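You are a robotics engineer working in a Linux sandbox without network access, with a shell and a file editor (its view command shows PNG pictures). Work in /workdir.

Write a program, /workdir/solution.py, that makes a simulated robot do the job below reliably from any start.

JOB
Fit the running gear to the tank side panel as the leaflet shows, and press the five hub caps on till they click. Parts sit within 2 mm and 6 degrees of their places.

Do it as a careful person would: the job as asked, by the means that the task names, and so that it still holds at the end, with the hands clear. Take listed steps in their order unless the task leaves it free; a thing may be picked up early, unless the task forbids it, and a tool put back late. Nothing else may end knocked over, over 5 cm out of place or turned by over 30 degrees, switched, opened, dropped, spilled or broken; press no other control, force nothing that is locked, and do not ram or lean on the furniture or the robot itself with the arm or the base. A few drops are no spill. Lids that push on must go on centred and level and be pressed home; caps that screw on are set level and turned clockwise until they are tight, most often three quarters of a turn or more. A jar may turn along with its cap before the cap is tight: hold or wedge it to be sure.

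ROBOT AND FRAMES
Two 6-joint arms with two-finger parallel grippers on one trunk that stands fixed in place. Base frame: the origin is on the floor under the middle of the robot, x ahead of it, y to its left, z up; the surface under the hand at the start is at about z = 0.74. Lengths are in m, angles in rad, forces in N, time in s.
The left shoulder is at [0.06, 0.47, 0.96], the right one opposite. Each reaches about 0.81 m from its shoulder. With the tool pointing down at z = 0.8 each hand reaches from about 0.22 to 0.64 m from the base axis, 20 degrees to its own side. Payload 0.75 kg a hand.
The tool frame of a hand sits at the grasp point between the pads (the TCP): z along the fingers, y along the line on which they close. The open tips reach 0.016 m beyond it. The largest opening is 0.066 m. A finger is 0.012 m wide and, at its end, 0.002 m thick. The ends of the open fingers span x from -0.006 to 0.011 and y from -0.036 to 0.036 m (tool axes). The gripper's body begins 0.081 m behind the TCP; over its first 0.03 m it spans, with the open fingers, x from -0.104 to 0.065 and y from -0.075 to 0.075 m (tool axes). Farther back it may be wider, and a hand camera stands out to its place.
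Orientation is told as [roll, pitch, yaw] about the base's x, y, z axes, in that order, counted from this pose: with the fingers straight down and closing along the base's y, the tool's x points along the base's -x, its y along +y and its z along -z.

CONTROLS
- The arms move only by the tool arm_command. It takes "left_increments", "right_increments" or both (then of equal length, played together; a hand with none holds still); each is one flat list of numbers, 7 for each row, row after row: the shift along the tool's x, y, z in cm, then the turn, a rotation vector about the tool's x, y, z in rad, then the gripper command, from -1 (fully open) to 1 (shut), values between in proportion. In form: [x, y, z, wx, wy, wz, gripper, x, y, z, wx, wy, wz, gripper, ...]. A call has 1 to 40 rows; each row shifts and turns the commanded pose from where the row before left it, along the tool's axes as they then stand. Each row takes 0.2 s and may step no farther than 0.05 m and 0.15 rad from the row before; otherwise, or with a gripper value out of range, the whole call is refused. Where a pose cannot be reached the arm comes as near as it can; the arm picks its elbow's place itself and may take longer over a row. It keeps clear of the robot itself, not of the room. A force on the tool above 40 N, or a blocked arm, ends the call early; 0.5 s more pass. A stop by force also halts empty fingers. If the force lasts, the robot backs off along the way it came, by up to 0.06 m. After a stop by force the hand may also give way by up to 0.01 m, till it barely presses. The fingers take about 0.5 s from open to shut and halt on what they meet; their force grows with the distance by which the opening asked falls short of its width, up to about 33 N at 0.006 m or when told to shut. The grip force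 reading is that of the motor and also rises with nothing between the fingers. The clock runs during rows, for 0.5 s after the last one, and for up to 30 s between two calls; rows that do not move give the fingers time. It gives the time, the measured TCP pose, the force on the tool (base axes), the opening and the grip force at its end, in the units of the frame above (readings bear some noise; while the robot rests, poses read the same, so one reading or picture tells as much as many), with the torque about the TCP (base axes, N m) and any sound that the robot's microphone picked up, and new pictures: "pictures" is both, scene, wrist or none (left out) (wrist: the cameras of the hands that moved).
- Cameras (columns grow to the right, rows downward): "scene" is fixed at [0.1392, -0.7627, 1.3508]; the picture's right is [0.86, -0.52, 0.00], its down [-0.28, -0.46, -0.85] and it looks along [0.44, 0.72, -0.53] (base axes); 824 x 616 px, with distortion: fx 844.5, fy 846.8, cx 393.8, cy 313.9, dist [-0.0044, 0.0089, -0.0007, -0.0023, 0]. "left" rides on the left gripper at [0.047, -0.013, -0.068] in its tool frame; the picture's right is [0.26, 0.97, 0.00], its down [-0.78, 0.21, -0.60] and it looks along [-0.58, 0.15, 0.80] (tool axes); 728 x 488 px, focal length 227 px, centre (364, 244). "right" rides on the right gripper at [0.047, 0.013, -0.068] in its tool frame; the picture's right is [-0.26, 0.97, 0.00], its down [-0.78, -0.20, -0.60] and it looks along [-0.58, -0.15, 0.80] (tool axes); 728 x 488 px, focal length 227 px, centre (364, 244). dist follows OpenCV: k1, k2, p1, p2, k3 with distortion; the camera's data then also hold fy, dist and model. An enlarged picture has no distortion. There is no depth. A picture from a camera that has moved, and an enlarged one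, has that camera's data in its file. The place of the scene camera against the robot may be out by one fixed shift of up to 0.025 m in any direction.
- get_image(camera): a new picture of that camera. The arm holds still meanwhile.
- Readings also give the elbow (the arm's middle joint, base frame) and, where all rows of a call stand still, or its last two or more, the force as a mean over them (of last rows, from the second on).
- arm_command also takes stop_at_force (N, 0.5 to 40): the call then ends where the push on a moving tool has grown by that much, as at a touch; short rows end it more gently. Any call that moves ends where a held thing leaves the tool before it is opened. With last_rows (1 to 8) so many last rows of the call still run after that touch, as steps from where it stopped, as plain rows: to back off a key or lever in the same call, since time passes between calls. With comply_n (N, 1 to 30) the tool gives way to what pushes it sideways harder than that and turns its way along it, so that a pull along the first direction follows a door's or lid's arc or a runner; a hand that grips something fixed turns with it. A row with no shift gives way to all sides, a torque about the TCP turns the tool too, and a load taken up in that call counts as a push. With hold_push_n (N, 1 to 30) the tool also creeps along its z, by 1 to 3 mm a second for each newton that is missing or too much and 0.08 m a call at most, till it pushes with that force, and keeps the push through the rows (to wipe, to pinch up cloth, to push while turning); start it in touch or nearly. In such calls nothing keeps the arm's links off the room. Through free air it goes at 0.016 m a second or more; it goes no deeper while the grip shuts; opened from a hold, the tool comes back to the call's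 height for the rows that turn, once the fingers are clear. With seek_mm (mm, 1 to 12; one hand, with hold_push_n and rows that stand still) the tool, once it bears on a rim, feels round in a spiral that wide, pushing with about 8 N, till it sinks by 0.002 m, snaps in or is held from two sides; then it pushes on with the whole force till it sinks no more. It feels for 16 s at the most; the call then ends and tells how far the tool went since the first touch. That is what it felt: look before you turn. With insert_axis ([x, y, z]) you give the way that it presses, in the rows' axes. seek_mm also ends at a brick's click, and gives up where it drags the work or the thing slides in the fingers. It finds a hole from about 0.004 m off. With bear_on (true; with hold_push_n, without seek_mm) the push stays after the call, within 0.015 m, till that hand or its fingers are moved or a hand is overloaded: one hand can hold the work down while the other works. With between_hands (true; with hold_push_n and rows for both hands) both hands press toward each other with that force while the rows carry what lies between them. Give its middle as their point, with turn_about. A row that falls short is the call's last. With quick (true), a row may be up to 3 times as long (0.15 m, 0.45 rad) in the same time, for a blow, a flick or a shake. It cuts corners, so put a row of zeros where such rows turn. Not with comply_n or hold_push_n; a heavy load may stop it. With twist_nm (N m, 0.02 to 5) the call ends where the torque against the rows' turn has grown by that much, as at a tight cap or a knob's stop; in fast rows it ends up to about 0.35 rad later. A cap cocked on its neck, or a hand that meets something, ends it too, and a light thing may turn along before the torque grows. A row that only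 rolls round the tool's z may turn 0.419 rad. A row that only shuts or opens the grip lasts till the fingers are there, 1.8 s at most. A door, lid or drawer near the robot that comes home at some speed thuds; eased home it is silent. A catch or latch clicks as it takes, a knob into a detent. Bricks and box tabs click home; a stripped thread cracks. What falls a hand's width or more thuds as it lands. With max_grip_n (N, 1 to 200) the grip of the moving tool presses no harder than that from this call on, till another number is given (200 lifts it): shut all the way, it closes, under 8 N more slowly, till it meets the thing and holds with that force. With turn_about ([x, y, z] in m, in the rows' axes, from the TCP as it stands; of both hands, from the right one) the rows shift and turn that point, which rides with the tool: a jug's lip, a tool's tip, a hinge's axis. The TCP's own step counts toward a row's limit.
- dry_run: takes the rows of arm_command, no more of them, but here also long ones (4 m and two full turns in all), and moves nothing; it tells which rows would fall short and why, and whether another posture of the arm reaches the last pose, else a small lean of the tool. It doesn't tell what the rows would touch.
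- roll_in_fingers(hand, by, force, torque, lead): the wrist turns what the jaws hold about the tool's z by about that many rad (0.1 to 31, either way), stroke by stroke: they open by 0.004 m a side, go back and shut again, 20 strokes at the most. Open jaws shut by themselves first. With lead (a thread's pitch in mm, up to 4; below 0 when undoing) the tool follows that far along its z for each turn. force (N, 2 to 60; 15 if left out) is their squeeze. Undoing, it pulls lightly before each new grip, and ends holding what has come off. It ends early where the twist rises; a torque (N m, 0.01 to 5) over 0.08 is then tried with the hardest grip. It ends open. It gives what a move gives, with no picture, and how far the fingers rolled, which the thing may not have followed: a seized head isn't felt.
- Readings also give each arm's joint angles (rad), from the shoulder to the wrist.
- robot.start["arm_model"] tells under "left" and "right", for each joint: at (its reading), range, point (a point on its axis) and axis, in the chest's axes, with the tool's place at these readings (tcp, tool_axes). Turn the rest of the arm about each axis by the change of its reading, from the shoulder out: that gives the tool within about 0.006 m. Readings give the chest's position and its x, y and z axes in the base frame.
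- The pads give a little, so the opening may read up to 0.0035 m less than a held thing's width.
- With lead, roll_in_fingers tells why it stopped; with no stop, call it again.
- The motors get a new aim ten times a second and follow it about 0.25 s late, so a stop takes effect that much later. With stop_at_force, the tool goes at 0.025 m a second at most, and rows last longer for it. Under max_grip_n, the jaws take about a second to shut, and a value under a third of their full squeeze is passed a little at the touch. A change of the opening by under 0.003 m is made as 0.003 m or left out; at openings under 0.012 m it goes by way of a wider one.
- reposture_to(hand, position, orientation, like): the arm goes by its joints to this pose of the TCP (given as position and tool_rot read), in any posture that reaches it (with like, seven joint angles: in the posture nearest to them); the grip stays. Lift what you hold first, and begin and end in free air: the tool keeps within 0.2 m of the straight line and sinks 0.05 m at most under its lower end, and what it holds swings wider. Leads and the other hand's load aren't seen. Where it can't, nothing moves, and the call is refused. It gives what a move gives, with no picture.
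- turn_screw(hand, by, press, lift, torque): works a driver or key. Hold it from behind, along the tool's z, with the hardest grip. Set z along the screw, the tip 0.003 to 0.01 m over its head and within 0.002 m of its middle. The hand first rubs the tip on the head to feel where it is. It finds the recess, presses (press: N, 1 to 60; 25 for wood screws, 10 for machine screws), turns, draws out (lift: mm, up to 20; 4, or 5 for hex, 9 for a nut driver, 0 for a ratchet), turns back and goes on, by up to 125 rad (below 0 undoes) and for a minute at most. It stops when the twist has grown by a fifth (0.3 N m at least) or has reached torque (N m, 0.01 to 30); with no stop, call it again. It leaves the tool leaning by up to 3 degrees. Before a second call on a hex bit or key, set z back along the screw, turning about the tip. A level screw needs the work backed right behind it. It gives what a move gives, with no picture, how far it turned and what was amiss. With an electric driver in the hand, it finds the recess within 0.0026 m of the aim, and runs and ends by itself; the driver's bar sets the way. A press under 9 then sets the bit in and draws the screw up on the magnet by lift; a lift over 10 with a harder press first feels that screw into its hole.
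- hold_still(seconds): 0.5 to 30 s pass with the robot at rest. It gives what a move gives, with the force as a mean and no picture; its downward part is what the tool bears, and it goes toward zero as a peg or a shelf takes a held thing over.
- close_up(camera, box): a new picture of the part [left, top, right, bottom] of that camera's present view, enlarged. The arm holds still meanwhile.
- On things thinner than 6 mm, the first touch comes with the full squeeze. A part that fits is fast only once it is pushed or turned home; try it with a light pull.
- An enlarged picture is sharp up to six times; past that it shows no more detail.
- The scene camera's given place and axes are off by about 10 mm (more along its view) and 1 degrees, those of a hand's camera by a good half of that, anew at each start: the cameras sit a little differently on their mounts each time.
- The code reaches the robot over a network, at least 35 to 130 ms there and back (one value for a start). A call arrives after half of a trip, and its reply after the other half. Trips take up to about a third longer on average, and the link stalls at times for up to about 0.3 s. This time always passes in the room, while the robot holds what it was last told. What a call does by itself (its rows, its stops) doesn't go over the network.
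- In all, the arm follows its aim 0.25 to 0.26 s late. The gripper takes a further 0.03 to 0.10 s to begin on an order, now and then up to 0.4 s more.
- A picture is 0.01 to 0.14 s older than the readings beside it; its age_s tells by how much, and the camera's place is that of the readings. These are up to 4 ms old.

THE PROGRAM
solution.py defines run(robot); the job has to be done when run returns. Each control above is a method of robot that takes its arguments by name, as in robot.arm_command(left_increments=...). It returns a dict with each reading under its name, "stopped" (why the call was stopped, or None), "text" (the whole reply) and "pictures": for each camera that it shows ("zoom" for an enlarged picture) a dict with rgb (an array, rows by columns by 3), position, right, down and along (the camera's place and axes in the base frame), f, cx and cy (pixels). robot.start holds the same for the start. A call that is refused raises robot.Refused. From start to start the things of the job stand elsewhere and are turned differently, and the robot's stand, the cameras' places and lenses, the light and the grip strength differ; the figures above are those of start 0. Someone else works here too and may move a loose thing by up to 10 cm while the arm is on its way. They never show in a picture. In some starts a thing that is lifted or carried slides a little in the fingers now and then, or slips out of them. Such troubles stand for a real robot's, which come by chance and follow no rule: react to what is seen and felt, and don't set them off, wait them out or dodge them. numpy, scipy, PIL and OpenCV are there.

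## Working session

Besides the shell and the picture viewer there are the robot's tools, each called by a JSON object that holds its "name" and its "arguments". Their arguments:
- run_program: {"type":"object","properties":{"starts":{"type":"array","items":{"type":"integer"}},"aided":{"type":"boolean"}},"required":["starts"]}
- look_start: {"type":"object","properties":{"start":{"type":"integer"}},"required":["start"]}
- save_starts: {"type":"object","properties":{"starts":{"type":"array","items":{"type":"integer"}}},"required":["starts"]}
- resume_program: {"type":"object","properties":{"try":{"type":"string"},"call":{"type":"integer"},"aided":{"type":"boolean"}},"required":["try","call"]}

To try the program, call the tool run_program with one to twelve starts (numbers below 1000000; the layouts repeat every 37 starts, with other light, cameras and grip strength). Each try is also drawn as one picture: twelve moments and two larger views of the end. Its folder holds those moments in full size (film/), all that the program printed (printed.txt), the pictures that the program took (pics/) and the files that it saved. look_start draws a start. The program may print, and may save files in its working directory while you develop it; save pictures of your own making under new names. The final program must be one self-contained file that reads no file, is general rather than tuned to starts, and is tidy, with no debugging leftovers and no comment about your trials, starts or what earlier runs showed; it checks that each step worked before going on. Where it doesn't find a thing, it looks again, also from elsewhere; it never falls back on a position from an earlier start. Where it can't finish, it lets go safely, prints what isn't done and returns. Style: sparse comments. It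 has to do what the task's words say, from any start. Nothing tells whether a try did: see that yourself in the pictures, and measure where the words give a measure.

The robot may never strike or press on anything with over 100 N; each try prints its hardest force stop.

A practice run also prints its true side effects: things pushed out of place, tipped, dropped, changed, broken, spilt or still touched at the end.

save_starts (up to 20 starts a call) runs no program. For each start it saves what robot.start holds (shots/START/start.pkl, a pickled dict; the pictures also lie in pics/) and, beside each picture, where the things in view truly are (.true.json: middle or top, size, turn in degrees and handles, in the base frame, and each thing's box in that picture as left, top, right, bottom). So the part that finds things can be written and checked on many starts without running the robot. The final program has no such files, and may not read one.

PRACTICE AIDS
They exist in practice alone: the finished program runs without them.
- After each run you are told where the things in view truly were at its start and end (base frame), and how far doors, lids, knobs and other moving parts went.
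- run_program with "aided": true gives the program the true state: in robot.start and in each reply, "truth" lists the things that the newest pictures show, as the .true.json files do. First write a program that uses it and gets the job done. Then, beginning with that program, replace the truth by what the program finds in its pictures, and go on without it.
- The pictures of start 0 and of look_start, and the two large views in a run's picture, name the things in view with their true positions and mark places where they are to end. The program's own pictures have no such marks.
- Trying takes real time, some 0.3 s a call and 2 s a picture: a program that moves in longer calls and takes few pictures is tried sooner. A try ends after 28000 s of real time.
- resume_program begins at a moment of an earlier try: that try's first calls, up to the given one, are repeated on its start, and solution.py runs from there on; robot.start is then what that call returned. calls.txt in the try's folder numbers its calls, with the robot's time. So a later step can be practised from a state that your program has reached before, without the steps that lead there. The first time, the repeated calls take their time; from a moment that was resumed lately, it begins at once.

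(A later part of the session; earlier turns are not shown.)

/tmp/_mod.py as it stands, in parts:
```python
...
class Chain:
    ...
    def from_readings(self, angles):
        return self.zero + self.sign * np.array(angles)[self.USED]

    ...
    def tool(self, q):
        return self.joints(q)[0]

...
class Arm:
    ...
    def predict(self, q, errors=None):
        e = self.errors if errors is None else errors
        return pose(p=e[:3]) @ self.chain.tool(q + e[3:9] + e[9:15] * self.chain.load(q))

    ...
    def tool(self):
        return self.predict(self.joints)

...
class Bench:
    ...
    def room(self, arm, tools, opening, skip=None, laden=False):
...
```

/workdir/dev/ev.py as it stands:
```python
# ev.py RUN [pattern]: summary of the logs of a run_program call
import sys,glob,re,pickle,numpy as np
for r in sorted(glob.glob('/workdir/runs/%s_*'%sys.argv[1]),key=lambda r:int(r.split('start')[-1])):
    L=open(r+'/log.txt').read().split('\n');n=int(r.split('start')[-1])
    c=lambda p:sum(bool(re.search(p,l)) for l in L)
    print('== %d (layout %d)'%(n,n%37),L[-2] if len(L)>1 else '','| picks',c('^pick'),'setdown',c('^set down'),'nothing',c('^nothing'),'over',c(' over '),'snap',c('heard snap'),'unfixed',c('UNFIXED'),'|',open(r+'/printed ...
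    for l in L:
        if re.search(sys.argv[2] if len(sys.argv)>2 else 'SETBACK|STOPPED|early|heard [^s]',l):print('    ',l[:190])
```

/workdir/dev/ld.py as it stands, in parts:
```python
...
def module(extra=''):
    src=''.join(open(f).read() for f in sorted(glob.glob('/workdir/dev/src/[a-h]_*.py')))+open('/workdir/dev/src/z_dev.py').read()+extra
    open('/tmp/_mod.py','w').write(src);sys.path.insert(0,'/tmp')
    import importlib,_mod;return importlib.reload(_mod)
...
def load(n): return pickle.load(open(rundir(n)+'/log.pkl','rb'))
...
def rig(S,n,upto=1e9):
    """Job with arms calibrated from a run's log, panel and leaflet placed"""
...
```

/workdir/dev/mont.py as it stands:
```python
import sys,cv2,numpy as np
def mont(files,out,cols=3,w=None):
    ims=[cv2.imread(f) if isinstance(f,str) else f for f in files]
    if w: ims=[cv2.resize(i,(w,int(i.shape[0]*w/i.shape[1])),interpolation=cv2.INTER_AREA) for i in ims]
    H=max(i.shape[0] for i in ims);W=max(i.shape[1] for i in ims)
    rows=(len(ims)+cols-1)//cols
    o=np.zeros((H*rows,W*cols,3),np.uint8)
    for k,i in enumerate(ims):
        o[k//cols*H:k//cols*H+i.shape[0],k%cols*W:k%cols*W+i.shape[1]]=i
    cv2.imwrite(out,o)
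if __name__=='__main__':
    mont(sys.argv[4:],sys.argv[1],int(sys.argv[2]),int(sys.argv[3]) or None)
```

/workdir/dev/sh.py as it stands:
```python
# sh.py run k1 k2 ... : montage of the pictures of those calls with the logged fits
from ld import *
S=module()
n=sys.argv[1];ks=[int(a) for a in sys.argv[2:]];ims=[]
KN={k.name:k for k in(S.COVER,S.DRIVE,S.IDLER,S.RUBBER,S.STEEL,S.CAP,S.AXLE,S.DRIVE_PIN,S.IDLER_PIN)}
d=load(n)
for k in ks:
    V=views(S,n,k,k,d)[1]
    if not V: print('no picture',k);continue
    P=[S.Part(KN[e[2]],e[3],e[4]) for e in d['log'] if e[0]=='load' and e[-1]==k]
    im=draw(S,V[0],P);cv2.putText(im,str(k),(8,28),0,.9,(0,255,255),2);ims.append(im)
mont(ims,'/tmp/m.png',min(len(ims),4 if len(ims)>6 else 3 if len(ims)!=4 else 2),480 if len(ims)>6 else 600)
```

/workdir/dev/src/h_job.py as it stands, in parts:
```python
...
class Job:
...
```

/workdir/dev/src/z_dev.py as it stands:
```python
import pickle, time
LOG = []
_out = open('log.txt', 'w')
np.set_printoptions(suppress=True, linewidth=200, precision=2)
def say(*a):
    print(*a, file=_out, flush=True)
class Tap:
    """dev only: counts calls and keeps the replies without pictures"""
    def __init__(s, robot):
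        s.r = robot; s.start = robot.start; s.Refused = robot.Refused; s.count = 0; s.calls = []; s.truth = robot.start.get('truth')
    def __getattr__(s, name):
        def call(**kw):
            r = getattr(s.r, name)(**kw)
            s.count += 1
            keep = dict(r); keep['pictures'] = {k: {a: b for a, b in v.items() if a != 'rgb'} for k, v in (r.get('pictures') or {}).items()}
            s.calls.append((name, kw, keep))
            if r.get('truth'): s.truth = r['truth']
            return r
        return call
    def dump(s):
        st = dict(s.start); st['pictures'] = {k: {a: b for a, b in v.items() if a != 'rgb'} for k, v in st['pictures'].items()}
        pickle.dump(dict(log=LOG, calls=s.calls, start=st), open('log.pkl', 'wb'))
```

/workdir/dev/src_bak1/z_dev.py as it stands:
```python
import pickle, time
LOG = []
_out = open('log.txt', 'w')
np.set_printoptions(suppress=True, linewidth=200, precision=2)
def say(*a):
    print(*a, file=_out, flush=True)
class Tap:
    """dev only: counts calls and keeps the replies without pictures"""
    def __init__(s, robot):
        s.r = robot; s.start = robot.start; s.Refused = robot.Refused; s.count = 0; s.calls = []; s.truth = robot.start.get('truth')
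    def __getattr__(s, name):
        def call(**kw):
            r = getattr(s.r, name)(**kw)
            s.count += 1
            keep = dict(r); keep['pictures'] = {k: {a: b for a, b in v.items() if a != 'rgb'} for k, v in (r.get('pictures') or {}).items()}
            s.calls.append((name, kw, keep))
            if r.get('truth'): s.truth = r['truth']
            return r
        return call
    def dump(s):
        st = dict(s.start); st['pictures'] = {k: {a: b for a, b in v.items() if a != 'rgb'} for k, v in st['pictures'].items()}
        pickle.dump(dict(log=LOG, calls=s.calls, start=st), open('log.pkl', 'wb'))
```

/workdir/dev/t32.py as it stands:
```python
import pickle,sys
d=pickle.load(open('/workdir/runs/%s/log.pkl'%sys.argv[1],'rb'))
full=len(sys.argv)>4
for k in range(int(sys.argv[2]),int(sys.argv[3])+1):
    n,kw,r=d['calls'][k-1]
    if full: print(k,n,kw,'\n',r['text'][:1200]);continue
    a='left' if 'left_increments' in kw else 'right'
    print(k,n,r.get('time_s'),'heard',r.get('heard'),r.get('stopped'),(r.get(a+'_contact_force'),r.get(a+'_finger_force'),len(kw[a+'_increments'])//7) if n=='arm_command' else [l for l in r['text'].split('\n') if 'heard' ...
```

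```bash
cd /workdir/dev; python3 ev.py 031 'SETBACK|STOPPED|early|heard [^s]|panel moved|CRASH' | cut -c1-200; grep -n -E "^(examined|pick|nothing|early|mount|set down|SETBACK|panel|leaflet|push)" ../runs/031_start130/log.txt | tail -n +14 | cut -c1-170
```

```text
== 116 (layout 5) calls 771 time 1006.8 cpu 230 | picks 17 setdown 3 nothing 0 over 61 snap 5 unfixed 1 | All parts are fitted and the caps are pressed home.
     early? hub cap [158.98 -50.03   1.54] 10.9 12.2
     early? hub cap [ 174.86 -111.84   -1.61] 19.0 18.5
     SETBACK something is in the way of the fingers [ 0.01 -0.08  0.01]
== 128 (layout 17) calls 724 time 903.3 cpu 129 | picks 14 setdown 1 nothing 1 over 74 snap 5 unfixed 0 | All parts are fitted and the caps are pressed home.
== 129 (layout 18) calls 720 time 846.3 cpu 165 | picks 14 setdown 1 nothing 0 over 75 snap 5 unfixed 1 | All parts are fitted and the caps are pressed home.
     early? hub cap [175.12 148.15  -2.31] 20.0 19.2
== 130 (layout 19) calls 979 time 2023.1 cpu 531 | picks 14 setdown 1 nothing 19 over 52 snap 4 unfixed 0 | Giving up: it has taken too long
Not fitted: hub cap
     early? hub cap [ 131.59 -125.05    6.2 ] inf 17.4
     SETBACK the part has come off its pin [ 0.06 -0.11  0.04]
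     panel moved None
== 131 (layout 20) calls 825 time 1131.2 cpu 178 | picks 14 setdown 1 nothing 5 over 71 snap 5 unfixed 0 | All parts are fitted and the caps are pressed home.
== 132 (layout 21) calls 728 time 890.0 cpu 144 | picks 14 setdown 0 nothing 0 over 71 snap 5 unfixed 0 | All parts are fitted and the caps are pressed home.
     SETBACK something is in the way of the fingers [-0.04 -0.05  0.01]
     SETBACK the part does not go on its pin None
     panel moved [-0.39 -0.28  0.    0.    0.    1.2 ]
== 133 (layout 22) calls 598 time 775.8 cpu 121 | picks 13 setdown 0 nothing 1 over 51 snap 5 unfixed 0 | All parts are fitted and the caps are pressed home.
== 134 (layout 23) calls 671 time 828.0 cpu 138 | picks 14 setdown 1 nothing 0 over 68 snap 5 unfixed 1 | All parts are fitted and the caps are pressed home.
     early? hub cap [160.5 -46.1  -1.8] 10.8 15.2
== 135 (layout 24) calls 732 time 1152.7 cpu 237 | picks 16 setdown 2 nothing 3 over 47 snap 5 unfixed 2 | All parts are fitted and the caps are pressed home.
     early? hub cap [141.93 -38.08   6.2 ] 15.4 20.1
     SETBACK the part is no longer there [-0.13 -0.25  0.01]
== 136 (layout 25) calls 684 time 871.5 cpu 156 | picks 15 setdown 2 nothing 1 over 49 snap 5 unfixed 1 | All parts are fitted and the caps are pressed home.
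     early? hub cap [159.8  -51.36  -1.8 ] 25.8 20.7
== 137 (layout 26) calls 681 time 744.6 cpu 113 | picks 13 setdown 0 nothing 1 over 71 snap 5 unfixed 0 | All parts are fitted and the caps are pressed home.
== 138 (layout 27) calls 762 time 1048.1 cpu 182 | picks 13 setdown 0 nothing 6 over 61 snap 5 unfixed 0 | All parts are fitted and the caps are pressed home.
41:examined hub cap [ 131.59 -125.05    6.06] [-0.  0.  1.] 0.88 # 124
45:examined drive wheel [-160.43 -146.11    7.24] [-0.29  0.    0.96] 0.99 # 127
47:examined steel-rimmed wheel [-30.95 387.36  12.61] [-0.01  0.03  1.  ] 0.83 # 131
48:nothing at rubber-tyred wheel [-9.05 29.19  0.  ]
52:examined rubber-tyred wheel [-46.17  80.31  11.09] [-0.  0.  1.] 0.86 # 136
56:examined rubber-tyred wheel [ 140.7  -221.33   10.93] [0. 0. 1.] 0.94 # 140
57:early? hub cap [ 131.59 -125.05    6.2 ] inf 17.4
58:pick hub cap [ 131.59 -125.05    6.2 ] [0. 0. 1.] right cost 17.4 pitch 45 skew 0.00 [ 0.59  1.37  0.59  0.05  0.4  -0.17] # 140
65:set down right [-105.     30.      7.85] [0.1  0.2  0.97] [ 0.99  1.21  0.79 -0.    0.59 -0.13] # 155
71:examined hub cap [-105.23   28.64    5.63] [-0.01 -0.01  1.  ] 0.88 # 174
72:pick final drive cover [ -1.12 164.61   5.  ] [0. 0. 1.] left cost 3.0 pitch 14 skew 0.00 [-0.48  0.95  1.25 -0.05  0.69  0.09] # 174
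78:mount final drive cover [ 80.57 168.72   4.  ] cost 1.6 0.005 [-0.42  1.19  0.75 -0.01  0.98 -0.06]
94:pick drive wheel [-160.43 -146.11    7.24] [-0.29  0.    0.96] left cost 1.8 pitch 22 skew 0.00 [-1.21  1.26  0.77  0.71  0.79 -1.07] # 215
101:mount drive wheel [ 80.57 168.72  14.  ] cost 0.2 0 [-0.41  1.06  1.02 -0.05  0.66 -0.01]
113:pick idler wheel [  43.95 -267.15   10.  ] [0. 0. 1.] right cost 2.1 pitch 27 skew 0.00 [ 0.47  0.97  1.28  0.01  0.43 -0.15] # 251
120:mount idler wheel [  80.31 -168.68   11.  ] cost 0.7 0 [ 0.59  1.22  0.74 -0.05  0.72 -0.05]
130:pick rubber-tyred wheel [-46.17  80.31  11.  ] [0. 0. 1.] left cost 2.9 pitch 18 skew 0.00 [-0.66  0.94  1.29 -0.05  0.58  0.09] # 284
136:mount rubber-tyred wheel [ 56.53 116.44   9.  ] cost 1.7 0 [-0.58  1.18  0.76  0.23  0.97 -0.83]
146:pick rubber-tyred wheel [ 140.7  -221.33   11.  ] [0. 0. 1.] right cost 3.2 pitch 36 skew 0.00 [ 0.47  1.26  0.74  0.02  0.52 -0.15] # 317
152:mount rubber-tyred wheel [  56.35 -112.36    9.  ] cost 1.7 0 [ 0.75  1.21  0.81 -0.48  0.57  0.66]
164:pick steel-rimmed wheel [   8.3  -404.76   10.3 ] [-0.   -0.31  0.95] right cost 5.7 pitch 40 skew -0.00 [ 0.44  0.94  1.33 -0.63  0.88  2.03] # 353
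171:mount steel-rimmed wheel [ 56.39 -56.16   9.  ] cost 5.4 0.01 [ 0.65  1.38  0.51  0.44  0.68 -0.81]
185:pick steel-rimmed wheel [-30.95 387.36  11.  ] [0. 0. 1.] left cost 3.1 pitch -31 skew 0.00 [-0.05  1.2   0.83 -0.07  1.64 -0.  ] # 392
192:mount steel-rimmed wheel [56.49 62.34  9.  ] cost 2.2 0 [-0.45  1.21  0.78 -0.6   0.83 -1.91]
208:pick steel-rimmed wheel [-161.99  164.63    7.93] [-0.24  0.01  0.97] left cost 3.7 pitch 31 skew -0.00 [-0.59  0.86  1.47 -0.24  1.07  2.72] # 434
215:mount steel-rimmed wheel [56.44  8.24  9.  ] cost 2.5 0 [-0.55  1.33  0.52 -0.45  0.88  0.94]
233:pick hub cap [27.96 94.99  6.2 ] [0. 0. 1.] left cost 13.0 pitch 54 skew 0.00 [-0.81  1.12  1.24  1.39  0.75 -2.06] # 480
239:mount hub cap [ 56.53 116.44  31.  ] cost 5.3 0 [-0.79  1.21  0.89  1.05  1.07 -1.86]
251:pick hub cap [-164.56   46.22   -1.8 ] [0. 0. 1.] left cost 5.4 pitch 23 skew 0.00 [-1.01  0.86  1.51  0.55  0.62 -1.43] # 512
258:mount hub cap [56.49 62.34 31.  ] cost 2.5 0 [-0.58  1.16  0.75 -0.04  0.85  0.05]
272:pick hub cap [-105.23   28.64    6.2 ] [0. 0. 1.] left cost 6.2 pitch 32 skew 0.00 [-0.98  0.95  1.36  0.75  0.65 -1.54] # 547
278:mount hub cap [56.44  8.24 31.  ] cost 3.0 0 [-0.66  1.19  0.73  0.02  0.67 -0.06]
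303:push home hub cap [0.1  0.53 1.62] [-0.64  1.16  0.74 -0.07  0.67  0.11]
311:pick hub cap [-103.35  -69.81    6.2 ] [0. 0. 1.] right cost 7.6 pitch 36 skew 0.00 [ 0.75  1.04  1.2   0.77  0.63 -1.47] # 613
318:mount hub cap [ 56.39 -56.16  31.  ] cost 2.2 0 [ 0.75  1.31  0.51 -0.1   0.7   0.03]
336:push home hub cap [-0.15 -0.38  1.39] [ 0.75  1.25  0.66 -0.11  0.53  0.05]
344:pick hub cap [  -5.9  -209.24    6.2 ] [0. 0. 1.] right cost 6.2 pitch 32 skew 0.00 [ 0.46  1.02  1.22  0.65  0.71 -1.48] # 669
351:mount hub cap [  56.35 -112.36   31.  ] cost 2.1 0 [ 0.68  1.19  0.75 -0.06  0.66 -0.01]
377:SETBACK the part has come off its pin [ 0.06 -0.11  0.04]
384:panel 0.30136204 [78. -7.  0.] 0.7500000000000001
385:panel moved None
394:examined hub cap [  86.43 -186.88    6.81] [0.61 0.5  0.62] 0.29 # 763
397:examined hub cap [  95.12 -177.88    7.23] [-0.99  0.09 -0.11] 0.33 # 769
400:examined hub cap [ 100.18 -174.25   22.83] [-0.41  0.35 -0.84] 0.30 # 772
401:nothing at hub cap [ 102.08 -212.78    0.  ]
404:examined hub cap [  84.3  -189.16    5.47] [-0.68 -0.73 -0.06] 0.27 # 790
405:nothing at hub cap [ 117.67 -176.18    0.  ]
406:nothing at hub cap [ 283.68 -113.54   -8.  ]
407:nothing at hub cap [275.99 -52.08  -8.  ]
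408:nothing at hub cap [276.12 -10.68  -8.  ]
409:nothing at hub cap [ 280.73 -150.56   -8.  ]
410:nothing at hub cap [ 300.58 -139.66   -8.  ]
411:nothing at hub cap [ 299.04 -156.56   -8.  ]
412:nothing at hub cap [325.16  52.4   -8.  ]
413:nothing at hub cap [265.24 103.1   -8.  ]
416:examined hub cap [  85.79 -187.26    6.36] [0.56 0.73 0.39] 0.25 # 816
417:nothing at hub cap [ 117.67 -176.2     0.  ]
420:examined hub cap [  94.46 -121.14    1.18] [-0.01  0.93  0.36] 0.22 # 827
423:examined hub cap [  65.19 -151.43    5.85] [ 1.    0.03 -0.05] 0.21 # 833
426:examined hub cap [  85.53 -187.42    6.08] [0.55 0.76 0.34] 0.26 # 839
427:nothing at hub cap [ 119.37 -174.49    0.  ]
430:examined hub cap [  80.01 -147.71   12.23] [-0.2  -0.74 -0.64] 0.16 # 847
433:examined hub cap [  92.18 -117.79    8.38] [-0.01  0.87  0.5 ] 0.21 # 854
434:nothing at hub cap [ 305.64 -139.86   -8.  ]
437:examined hub cap [ 99.06 -81.93   1.35] [-0.95 -0.03 -0.32] 0.40 # 861
440:examined hub cap [ 93.05 -62.16  15.69] [-0.49  0.49 -0.72] 0.28 # 864
443:examined hub cap [  97.29 -115.86   10.8 ] [ 0.91 -0.07  0.41] 0.25 # 871
453:examined drive wheel [ 91.11 -29.02  20.64] [1.   0.03 0.06] 0.36 # 875
456:examined hub cap [ 94.39 -61.88   6.83] [ 0.17  0.79 -0.59] 0.27 # 879
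466:examined idler wheel [89.54 21.08 15.12] [0.98 0.03 0.17] 0.35 # 883
469:examined hub cap [90.58  8.99 10.76] [-0.73 -0.02 -0.69] 0.34 # 886
472:examined hub cap [91.16  2.68 10.17] [-0.74  0.   -0.67] 0.25 # 890
475:examined hub cap [91.29 58.95  9.77] [ 0.19 -0.36  0.91] 0.30 # 897
478:examined hub cap [91.99 28.53  6.76] [ 0.03  1.   -0.  ] 0.26 # 903
481:examined hub cap [ 89.58 111.17   6.19] [ 0.01  0.98 -0.17] 0.32 # 909
484:examined hub cap [ 90.64 112.34   6.56] [0.14 0.07 0.99] 0.42 # 912
485:nothing at hub cap [ 56.77 153.03   0.  ]
488:examined hub cap [ 92.7  136.99   5.59] [-0.99 -0.02 -0.17] 0.41 # 921
491:examined hub cap [ 94.29 138.81   6.1 ] [ 0.07  1.   -0.07] 0.36 # 924
494:examined hub cap [94.4  90.76  9.29] [ 0.68 -0.41  0.6 ] 0.42 # 930
497:examined hub cap [ 94.66 108.27   8.35] [ 0.04  1.   -0.05] 0.30 # 933
498:nothing at hub cap [287.86 -57.89  -8.  ]
499:nothing at hub cap [270.06 111.42  -8.  ]
509:examined idler wheel [85.5  73.36 14.01] [-0.78 -0.59  0.21] 0.30 # 936
512:examined hub cap [94.52 79.38  8.96] [-0.68 -0.01 -0.73] 0.25 # 939
515:examined hub cap [  66.65 -153.91    7.38] [1.   0.02 0.03] 0.24 # 946
516:nothing at hub cap [  53.01 -173.18    0.  ]
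519:examined hub cap [  87.74 -188.37    5.97] [0.68 0.65 0.34] 0.23 # 955
520:nothing at hub cap [ 124.62 -187.82    0.  ]
523:examined hub cap [ 90.59 -63.18   7.55] [-0.85  0.02 -0.52] 0.24 # 964
526:examined hub cap [137.42 -45.88  11.82] [-0.81 -0.2  -0.54] 0.29 # 972
```

View /workdir/runs/031_start130/film.png

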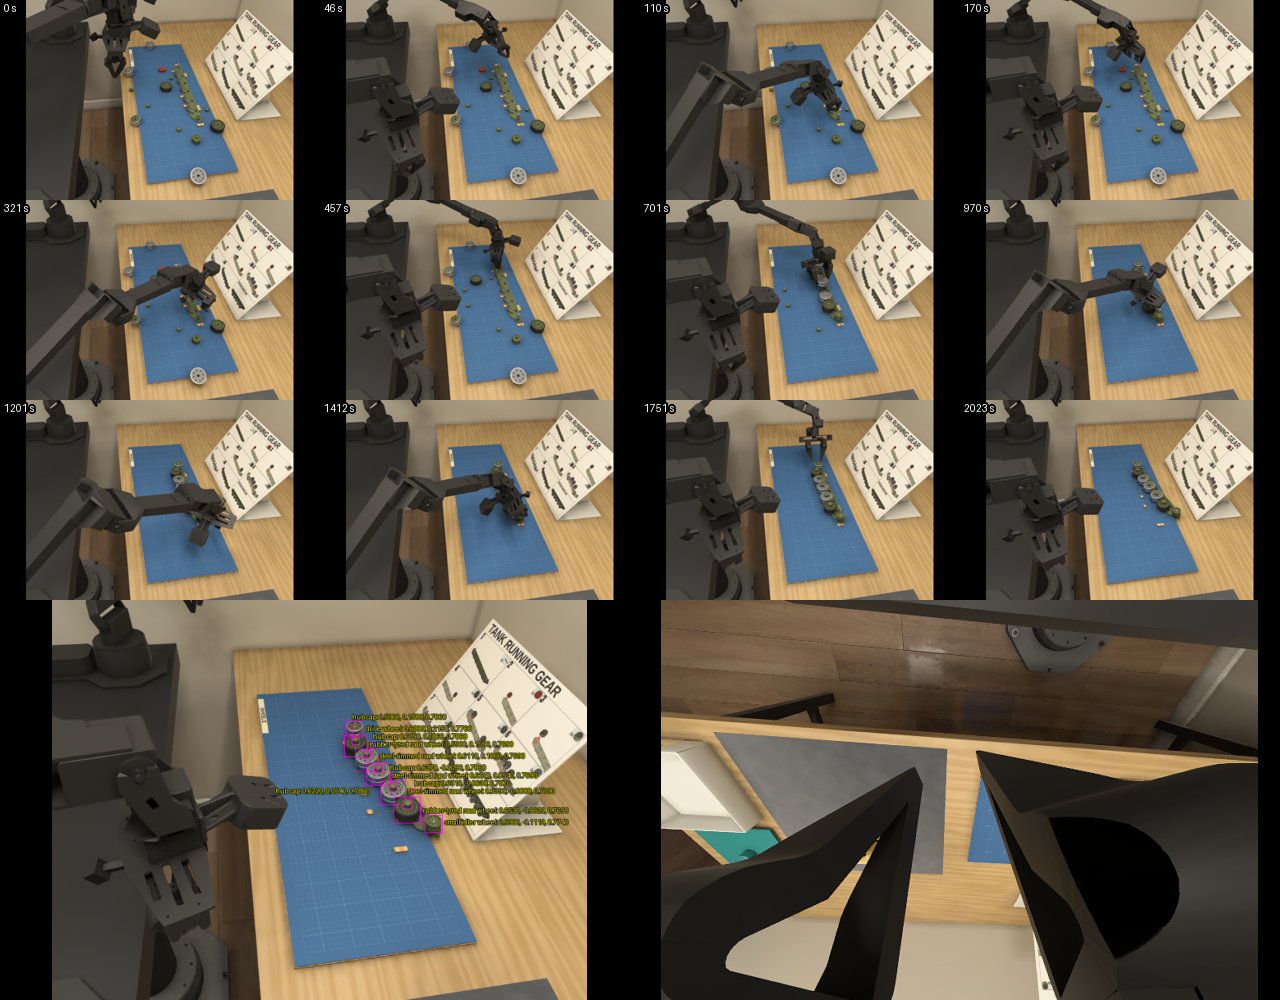

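```bash
cd /workdir/dev; sed -n 351,386p ../runs/031_start130/log.txt | cut -c1-170; python3 t32.py 031_start130 690 730 | grep arm_comm | cut -c1-200
```

```text
mount hub cap [  56.35 -112.36   31.  ] cost 2.1 0 [ 0.68  1.19  0.75 -0.06  0.66 -0.01]
  kept 0.136 0.56
  load [ 3.81  0.06 14.09] [31.69  0.62] share 0.56  w 14.8 at [  53.73 -113.09   52.2 ] tilt 1.0 # 688
  over [-2.39 -0.55 15.2 ]
  kept 0.139 0.57
  load [ 3.82  0.07 14.1 ] [31.4   0.66] share 0.57  w 14.8 at [  55.79 -112.42   45.94] tilt 0.1 # 691
  over [-0.32  0.13  8.94]
  kept 0.137 0.56
  load [ 3.75  0.04 14.2 ] [31.07  0.76] share 0.56  w 14.8 at [  55.75 -111.52   40.02] tilt 0.1 # 694
  over [-0.36  1.02  3.02]
  kept 0.140 0.55
  load [ 3.66  0.03 14.37] [30.72  0.94] share 0.55  w 14.8 at [  56.56 -112.31   37.43] tilt 0.2 # 697
  over [0.44 0.24 0.43]
  kept 0.140 0.58
  load [ 3.62  0.04 14.44] [30.62  1.19] share 0.58  w 14.8 at [  57.76 -111.62   35.3 ] tilt 0.7 # 700
  in [ 1.65  0.93 -1.7 ]
  load [ 3.64  0.06 14.4 ] [30.72  1.42] share 0.65  w 14.8 at [  55.95 -112.04   32.52] tilt 0.5 # 703
  in [-0.17  0.5  -4.48]
  press 14 # 703
  press 19 # 704
  SEATED hub cap [ 0.07  0.05 -0.15] tilt 0.4 0.23 # 709
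  SEATED hub cap [ 2.1  -2.91  0.44] tilt 4.2 0.25 # 710
  SEATED hub cap [-1.97  2.    0.72] tilt 0.3 0.25 # 713
  SEATED hub cap [-2.2   2.45  0.65] tilt 1.5 0.31 # 714
  SEATED hub cap [-0.03 -0.1  -0.13] tilt 0.3 0.26 # 718
  SEATED hub cap [-1.71 -4.66  6.1 ] tilt 2.8 0.59 # 719
SETBACK the part has come off its pin [ 0.06 -0.11  0.04]
  pin [ 76.92 161.35  14.  ] 0.46
  pin [ 54.34 114.04   9.  ] 0.30
  pin [56.1   0.78  9.  ] 0.49
  pin [ 56.39 -60.89   9.  ] 0.34
  pin [  57.28 -118.33    9.  ] 0.48
  pin [  83.39 -175.7    11.  ] 0.29
panel 0.30136204 [78. -7.  0.] 0.7500000000000001
panel moved None
  SEATED hub cap [-1.57  2.55  1.03] tilt 0.3 0.26 # 744
692 arm_command 956.5 heard None None ([-14.8, -11.3, 1.8], 27.3, 2)
695 arm_command 958.8 heard None None ([-4.7, -4.4, 1.6], 26.9, 2)
698 arm_command 961.6 heard None None ([-5.4, -3.0, 4.5], 27.5, 4)
701 arm_command 965.0 heard None None ([16.2, 14.3, -6.5], 27.3, 8)
704 arm_command 969.6 heard None None ([3.4, 3.3, 0.1], 27.7, 19)
705 arm_command 974.7 heard None None ([10.0, 8.1, -0.7], 26.9, 23)
706 arm_command 976.1 heard None None ([12.4, 10.2, -1.0], 0.1, 3)
707 arm_command 977.6 heard None None ([8.4, 6.4, -5.3], 0.2, 4)
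711 arm_command 984.5 heard None None ([16.3, 9.9, -3.7], 0.1, 26)
715 arm_command 991.5 heard None None ([5.6, 3.1, 1.9], 0.1, 26)
716 arm_command 999.7 heard None None ([-8.7, 11.9, 4.2], 0.1, 38)
720 arm_command 1004.3 heard None None ([16.3, -10.3, -4.6], 0.0, 14)
724 arm_command 1008.8 heard None None ([0.5, -0.4, 2.1], 0.1, 14)
729 arm_command 1018.0 heard None None ([6.4, -2.9, 2.4], 0.0, 38)
730 arm_command 1026.2 heard None None ([-12.3, -10.8, 1.8], 0.0, 38)
```

```bash
cd /workdir/dev; python3 sh.py 031_start130 699 702 703 708 709 713 718 725 726
```

```text
(no output)
```

View /tmp/m.png

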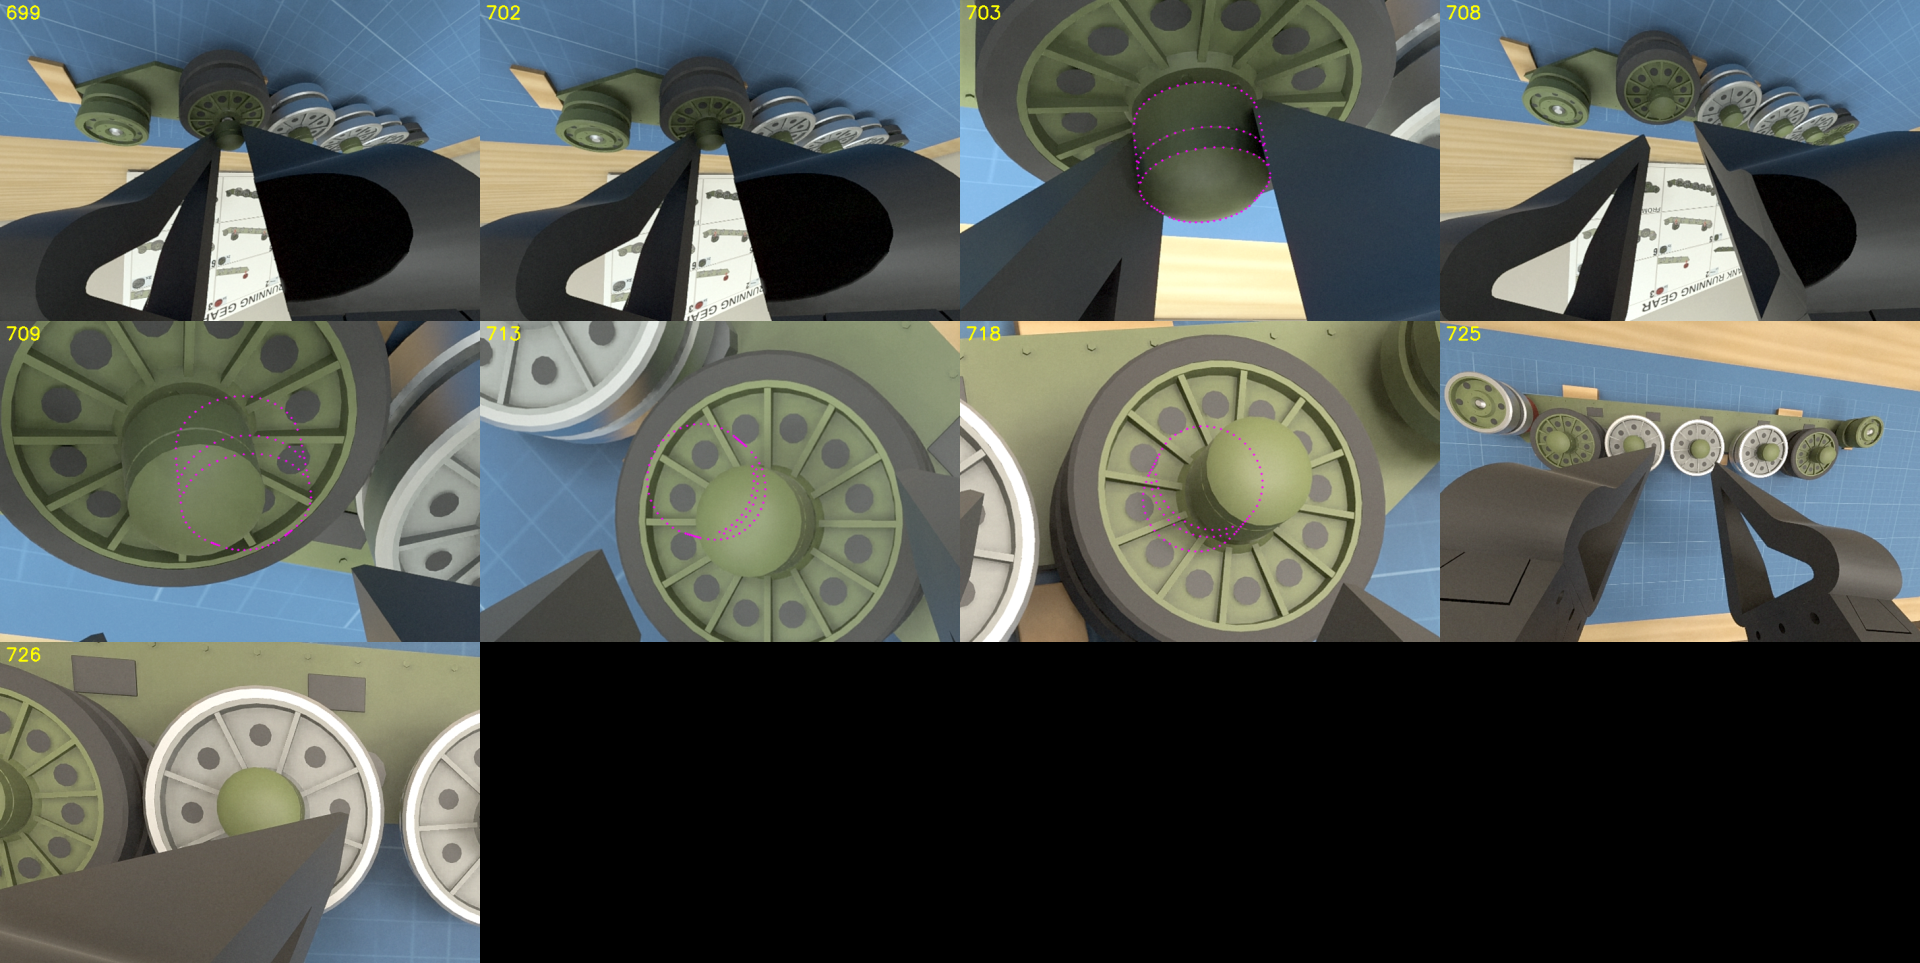

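```bash
cd /workdir/dev; cat > t55.py <<'E'
import sys
from ld import *
S=module();np.set_printoptions(suppress=True,precision=1,linewidth=200)
n=sys.argv[1];d=load(n)
class R: start=d['start']
job=S.Job(R())
for k in range(int(sys.argv[2]),int(sys.argv[3])+1):
    nm,kw,r=d['calls'][k-1]
    if nm!='arm_command': continue
    a='left' if 'left_increments' in kw else 'right';arm=job.hands.arms[a=='right']
    rows=np.array(kw[a+'_increments']).reshape(-1,7)
    q=arm.chain.from_readings(r[a+'_joint angles']);T=arm.chain.tool(q)
    cum=np.cumsum(rows[:,:3]@T[:3,:3].T,0)*10;rot=np.cumsum(rows[:,3:6]@T[:3,:3].T,0)
    print(k,T[:3,3]*1e3,'q',q*1e3,'F',r[a+'_contact_force'],'rows',len(rows),'deepest',cum[cum[:,2].argmin()],np.degrees(rot[cum[:,2].argmin()]),'end',cum[-1],r.get('heard'))
E
python3 t55.py 031_start130 692 708; echo; python3 t55.py 031_start130 636 650; sed -n 318,344p ../runs/031_start130/log.txt | cut -c1-150
```

```text
692 [582.9 -55.3 805.2] q [ 679.1 1176.6  736.6  -45.6  690.2  -23.2] F [-14.8, -11.3, 1.8] rows 2 deepest [2.7 2.  0.1] [ 0.4 -0.4 -0.1] end [2.7 2.  0.1] None
695 [583.5 -56.  803.1] q [ 679.1 1181.6  733.6  -52.6  690.2  -13.2] F [-4.7, -4.4, 1.6] rows 2 deepest [ 0.1 -0.5 -1.5] [-0.1  0.1 -0.2] end [ 0.1 -0.5 -1.5] None
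698 [584.5 -55.5 801.4] q [ 677.1 1185.6  733.6  -44.6  680.2  -20.2] F [-5.4, -3.0, 4.5] rows 4 deepest [ 1.  -1.8 -7.6] [-0.   0.3 -0.1] end [ 1.  -1.8 -7.6] None
701 [582.9 -56.4 797.7] q [ 677.1 1185.6  745.6  -42.6  671.2  -18.2] F [16.2, 14.3, -6.5] rows 8 deepest [0.1 0.1 2.6] [ 0.1 -0.1  0. ] end [ 0.4  0.7 18. ] None
704 [582.2 -61.8 799. ] q [ 672.1 1174.6  757.6  -45.6  685.2  -18.2] F [3.4, 3.3, 0.1] rows 19 deepest [  1.8 -23.1 -30.1] [-2.7  2.6 -1.4] end [ 0.4 -6.8 -8.5] None
705 [584.5 -63.7 799.4] q [ 668.1 1174.6  757.6  -47.6  681.2  -15.2] F [10.0, 8.1, -0.7] rows 23 deepest [  1.8 -24.5 -32.3] [-2.8  2.8 -1.5] end [-0.2 -0.2  0.1] None
706 [583.6 -62.9 798.3] q [ 670.1 1174.6  762.6  -49.6  674.2  -15.2] F [12.4, 10.2, -1.0] rows 3 deepest [-0. -0. -0.] [ 0. -0.  0.] end [-0. -0. -0.] None
707 [584.  -60.2 821.5] q [ 672.1 1143.6  743.6  -42.6  720.2  -25.2] F [8.4, 6.4, -5.3] rows 4 deepest [ 1.5  8.4 13. ] [ 1.1 -1.2  0.4] end [ 1.8  8.4 34.3] None

636 [580.7  -1.  806. ] q [ 749.1 1303.6  506.6  -84.6  723.2   23.8] F [-10.3, -9.4, 2.0] rows 2 deepest [-1.2  2.5 -2.9] [ 0.2 -0.3  0. ] end [-1.2  2.5 -2.9] None
639 [581.5  -0.3 800.3] q [ 749.1 1314.6  506.6  -86.6  706.2   26.8] F [-0.9, -0.7, 3.7] rows 5 deepest [ -0.4  -0.1 -10.9] [-0.1 -0.1  0. ] end [ -0.4  -0.1 -10.9] None
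642 [582.4   0.3 801.6] q [ 750.1 1312.6  509.6  -94.6  697.2   37.8] F [13.4, 12.6, -5.0] rows 10 deepest [0.6 0.2 2.7] [ 0.2 -0.2 -0. ] end [ 5.4  1.8 24.7] None
645 [579.7  -0.1 800. ] q [ 752.1 1298.6  544.6  -96.6  673.2   40.8] F [10.7, 10.6, -5.7] rows 2 deepest [-1.5 -0.7 -1.1] [0.1 0.1 0. ] end [-1.5 -0.7 -1.1] None
648 [578.5  -1.6 799.4] q [ 750.1 1293.6  553.6  -86.6  676.2   28.8] F [-0.6, 1.0, -2.8] rows 20 deepest [  5.6 -25.5 -34.4] [-3.   2.7 -1.7] end [ 1.4 -7.5 -9.7] None
649 [577.7  -1.3 800.3] q [ 750.1 1291.6  553.6  -80.6  680.2   26.8] F [6.2, 7.5, -0.2] rows 25 deepest [  5.9 -27.  -36.9] [-3.2  3.  -1.8] end [-0.3 -0.2  0.1] None
650 [582.8  -7.3 799.9] q [ 740.1 1291.6  554.6  -87.6  680.2   33.8] F [10.5, 10.3, -2.3] rows 3 deepest [-0.  0.  0.] [0. 0. 0.] end [-0.  0.  0.] None
mount hub cap [ 56.39 -56.16  31.  ] cost 2.2 0 [ 0.75  1.31  0.51 -0.1   0.7   0.03]
  kept 0.181 0.60
  load [ 3.65  0.04 16.19] [35.24 -0.01] share 0.60  w 14.8 at [ 52.98 -53.76  55.02] tilt 0.6 # 632
  over [-3.19  2.6  18.02]
  load [ 3.66  0.04 16.18] [35.15  0.03] share 0.62  w 14.8 at [ 55.29 -58.02  42.82] tilt 0.7 # 635
  over [-0.88 -1.66  5.82]
  load [ 3.7   0.05 16.11] [35.23  0.03] share 0.63  w 14.8 at [ 56.7  -55.84  41.66] tilt 0.3 # 638
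  over [0.53 0.52 4.66]
  load [ 3.77  0.09 15.99] [35.39  0.26] share 0.60  w 14.8 at [ 56.47 -55.54  33.75] tilt 0.1 # 641
  in [ 0.3   0.83 -3.25]
  load [ 3.76  0.09 16.01] [35.4   0.38] share 0.65  w 14.8 at [ 57.74 -55.61  34.57] tilt 0.4 # 644
  in [ 1.57  0.75 -2.43]
  kept 0.161 0.57
  load [ 3.83  0.12 15.88] [35.34  0.25] share 0.57  w 14.8 at [ 55.46 -56.25  32.99] tilt 0.6 # 647
  in [-0.71  0.11 -4.01]
  press 14 # 647
  press 19 # 648
  SEATED hub cap [-0.15 -0.38  1.39] tilt 0.5 0.85 # 653
push home hub cap [-0.15 -0.38  1.39] [ 0.75  1.25  0.66 -0.11  0.53  0.05]
  poke [-0.31 -0.03 25.78] # 655
  poke [-1.8   1.18 10.5 ] # 657
  poke [-1.22 -0.56  2.1 ] # 659
  poke [1.57 1.18 3.28] # 661
  press 14 # 662
  heard snap # 663
  SEATED hub cap [-0.29 -0.02  0.61] tilt 0.2 0.94 # 669
pick hub cap [  -5.9  -209.24    6.2 ] [0. 0. 1.] right cost 6.2 pitch 32 skew 0.00 [ 0.46  1.02  1.22  0.65  0.71 -1.48] # 669
```

```bash
cd /workdir/dev; python3 - <<'E'
import pickle
d=pickle.load(open('/workdir/runs/031_start130/log.pkl','rb'))
for k in range(935,980):
    n,kw,r=d['calls'][k-1]
    if n!='close_up':print(k,n,r.get('time_s'),'L' if 'left_increments' in kw else 'R' if 'right_increments' in kw else kw.get('camera'),r.get('heard') or '',end=' | ')
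E
python3 sh.py 031_start130 938 945 954 960 963 968 971 975
```

```text
935 get_image None left  | 937 arm_command 1854.6 L  | 938 get_image None left  | 940 arm_command 1870.5 L  | 941 arm_command 1878.6 R  | 942 get_image None right  | 944 arm_command 1885.0 R  | 945 get_image None right  | 947 arm_command 1900.9 R  | 948 get_image None right  | 949 arm_command 1910.0 R  | 950 arm_command 1912.6 R  | 951 get_image None right  | 953 arm_command 1918.9 R  | 954 get_image None right  | 956 arm_command 1935.1 R  | 957 get_image None right  | 958 arm_command 1939.1 R  | 959 get_image None right  | 961 arm_command 1948.5 R  | 962 arm_command 1951.2 R  | 963 get_image None right  | 965 arm_command 1970.3 R  | 966 arm_command 1973.1 R  | 967 get_image None right  | 969 arm_command 1982.6 R  | 970 arm_command 1987.9 R  | 971 get_image None right  | 973 arm_command 1999.7 R  | 974 reposture_to 2000.5 None  | 975 arm_command 2007.1 R  | 976 arm_command 2014.6 L  | 977 get_image None left  | 979 arm_command 2023.1 L  | no picture 975
```

View /tmp/m.png

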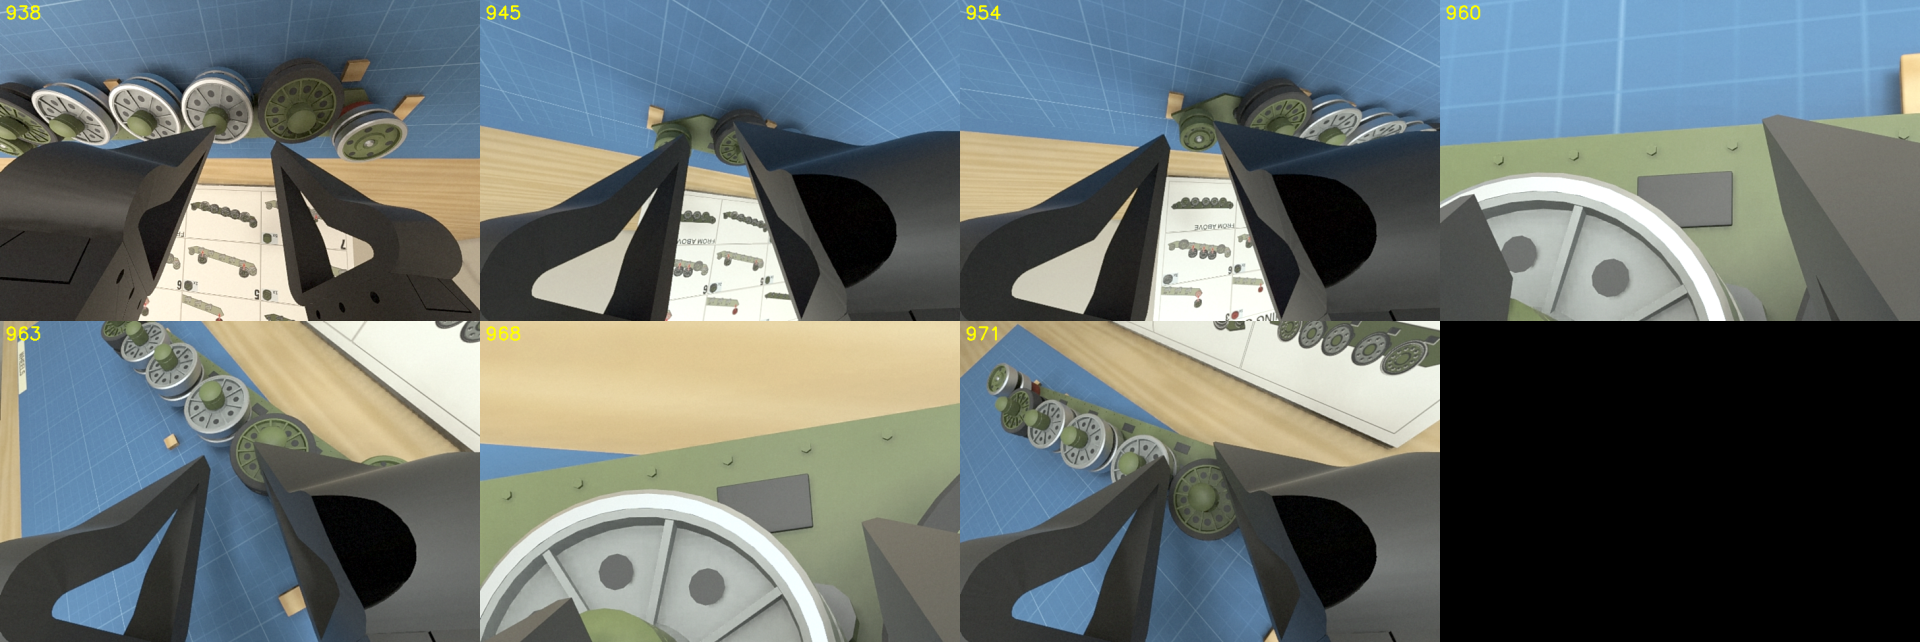

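```bash
cd /workdir/dev; cat > t56.py <<'E'
from ld import *
S=module();np.set_printoptions(suppress=True,precision=2,linewidth=220)
n='031_start130'
job,d=rig(S,n);b=job.bench;b.loose=[];b.mounted=b.seats[:12]
arm=job.hands.arms[1];arm.width=.066
L=d['log'];i=[j for j,e in enumerate(L) if e[0]=='look' and e[-1]==959][0]
prev=[e for e in L[:i] if e[0]=='move'][-1];mv=[e for e in L[i:] if e[0]=='move'][0]
print(prev[6],mv[6])
arm.goal=prev[6];goal=mv[6]
for N in (13,61):
  t=np.linspace(0,1,N)[:,None];line=arm.goal+t*(goal-arm.goal)
  for lift,fold in ((0, 0), (0.03, 0.01), (0.06, 0.03), (0.15, 0.15), (0.3, 0.4), (0.5, 0.6)):
    p=line+np.sin(np.pi*t)*np.array([0,-lift,fold,0,0,0]);r=b.room(arm,arm.predict(p),.066)*1e3
    print(N,lift,'min %.1f'%r.min(),r.round() if N==13 else r[:20].round())
E
python3 t56.py; python3 t55.py 031_start130 958 966
```

```text
[ 0.89  1.27  0.75 -1.19  0.61 -1.66] [0.49 1.29 0.72 1.02 0.67 1.65]
13 0 min -29.4 [  9. -11.  -7. -20. -28. -29. -22. -29. -29. -22.  -9. -11.  10.]
13 0.03 min -15.7 [  9. -11.  -9.  -9. -14. -13.  -6. -14. -16. -11.  -5. -10.  10.]
13 0.06 min -11.4 [  9.  -9. -11.  -0.  -4.  -2.   1.  -5.  -5.  -4.  -6. -10.  10.]
13 0.15 min -6.4 [ 9. -5. -6.  6.  9.  6.  8.  8.  6.  6. -2. -6. 10.]
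13 0.3 min -3.0 [ 9. -3. 19. 15. 15. 19. 26. 19. 14. 14. 14. -2. 10.]
13 0.5 min 9.4 [ 9. 12. 37. 51. 58. 65. 73. 65. 57. 50. 39. 12. 10.]
61 0 min -30.3 [  9.   2.  -2.  -6. -11. -11. -11. -12. -12.  -8.  -7. -10. -13. -16. -18. -20. -22. -24. -26. -27.]
61 0.03 min -15.9 [  9.   3.  -2.  -3.  -8. -11. -11. -12. -11. -11.  -9.  -6.  -4.  -6.  -8.  -9. -10. -11. -13. -14.]
61 0.06 min -11.9 [  9.   4.  -1.  -2.  -5.  -9. -11. -12. -11. -11. -11.  -8.  -6.  -3.  -1.  -0.  -1.  -2.  -3.  -3.]
61 0.15 min -11.3 [  9.   4.   0.  -2.  -3.  -5.  -7. -10. -11.  -9.  -6.  -3.  -1.   2.   4.   6.   9.  10.   9.   9.]
61 0.3 min -4.2 [ 9.  4. -1. -0. -0. -3. -4.  1.  7. 13. 19. 17. 16. 16. 15. 15. 15. 15. 15. 15.]
61 0.5 min 5.4 [ 9.  7.  5.  7. 11. 12. 13. 17. 23. 30. 37. 44. 47. 49. 50. 51. 53. 54. 55. 57.]
958 [580.7  -4.1 807.7] q [  881.1  1275.6   738.6 -1150.6   615.2 -1708.2] F [-7.9, -11.8, 5.6] rows 14 deepest [-57.6 143.1 -12.4] [  6.6 -21.8   1.7] end [-57.6 143.1 -12.4] None
961 [550.4 -77.8 786.5] q [ 576.1 1101.6  968.6  531.4  655.2  986.8] F [-10.5, -6.4, 3.6] rows 40 deepest [-14.2   8.4  12.1] [ 0.7  1.1 -0.1] end [67.9 95.1 83.6] None
962 [609.1 -57.9 790.6] q [ 494.1 1284.6  724.6  985.4  662.2 1677.8] F [-13.6, -6.1, 4.7] rows 11 deepest [ 47.9  -4.8 -13.7] [ 22.6  27.9 -37.6] end [ 61.4  -4.2 -13. ] None
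965 [573.6 -74.8 841.4] q [  714.1  1003.6   996.6  -377.6   538.2 -1442.2] F [-9.6, -8.6, 2.4] rows 40 deepest [  5.2 -15.7  11.7] [-1.4 -0.4 -0.1] end [ 47.9  34.2 108.4] None
966 [622.4 -14.  809.5] q [  768.1  1326.6   574.6  -700.6   509.2 -2313.2] F [-12.4, -14.0, 4.9] rows 11 deepest [ 29.6  59.4 -47.3] [-41.3 -27.3  46. ] end [ 29.6  59.4 -47.3] None
```

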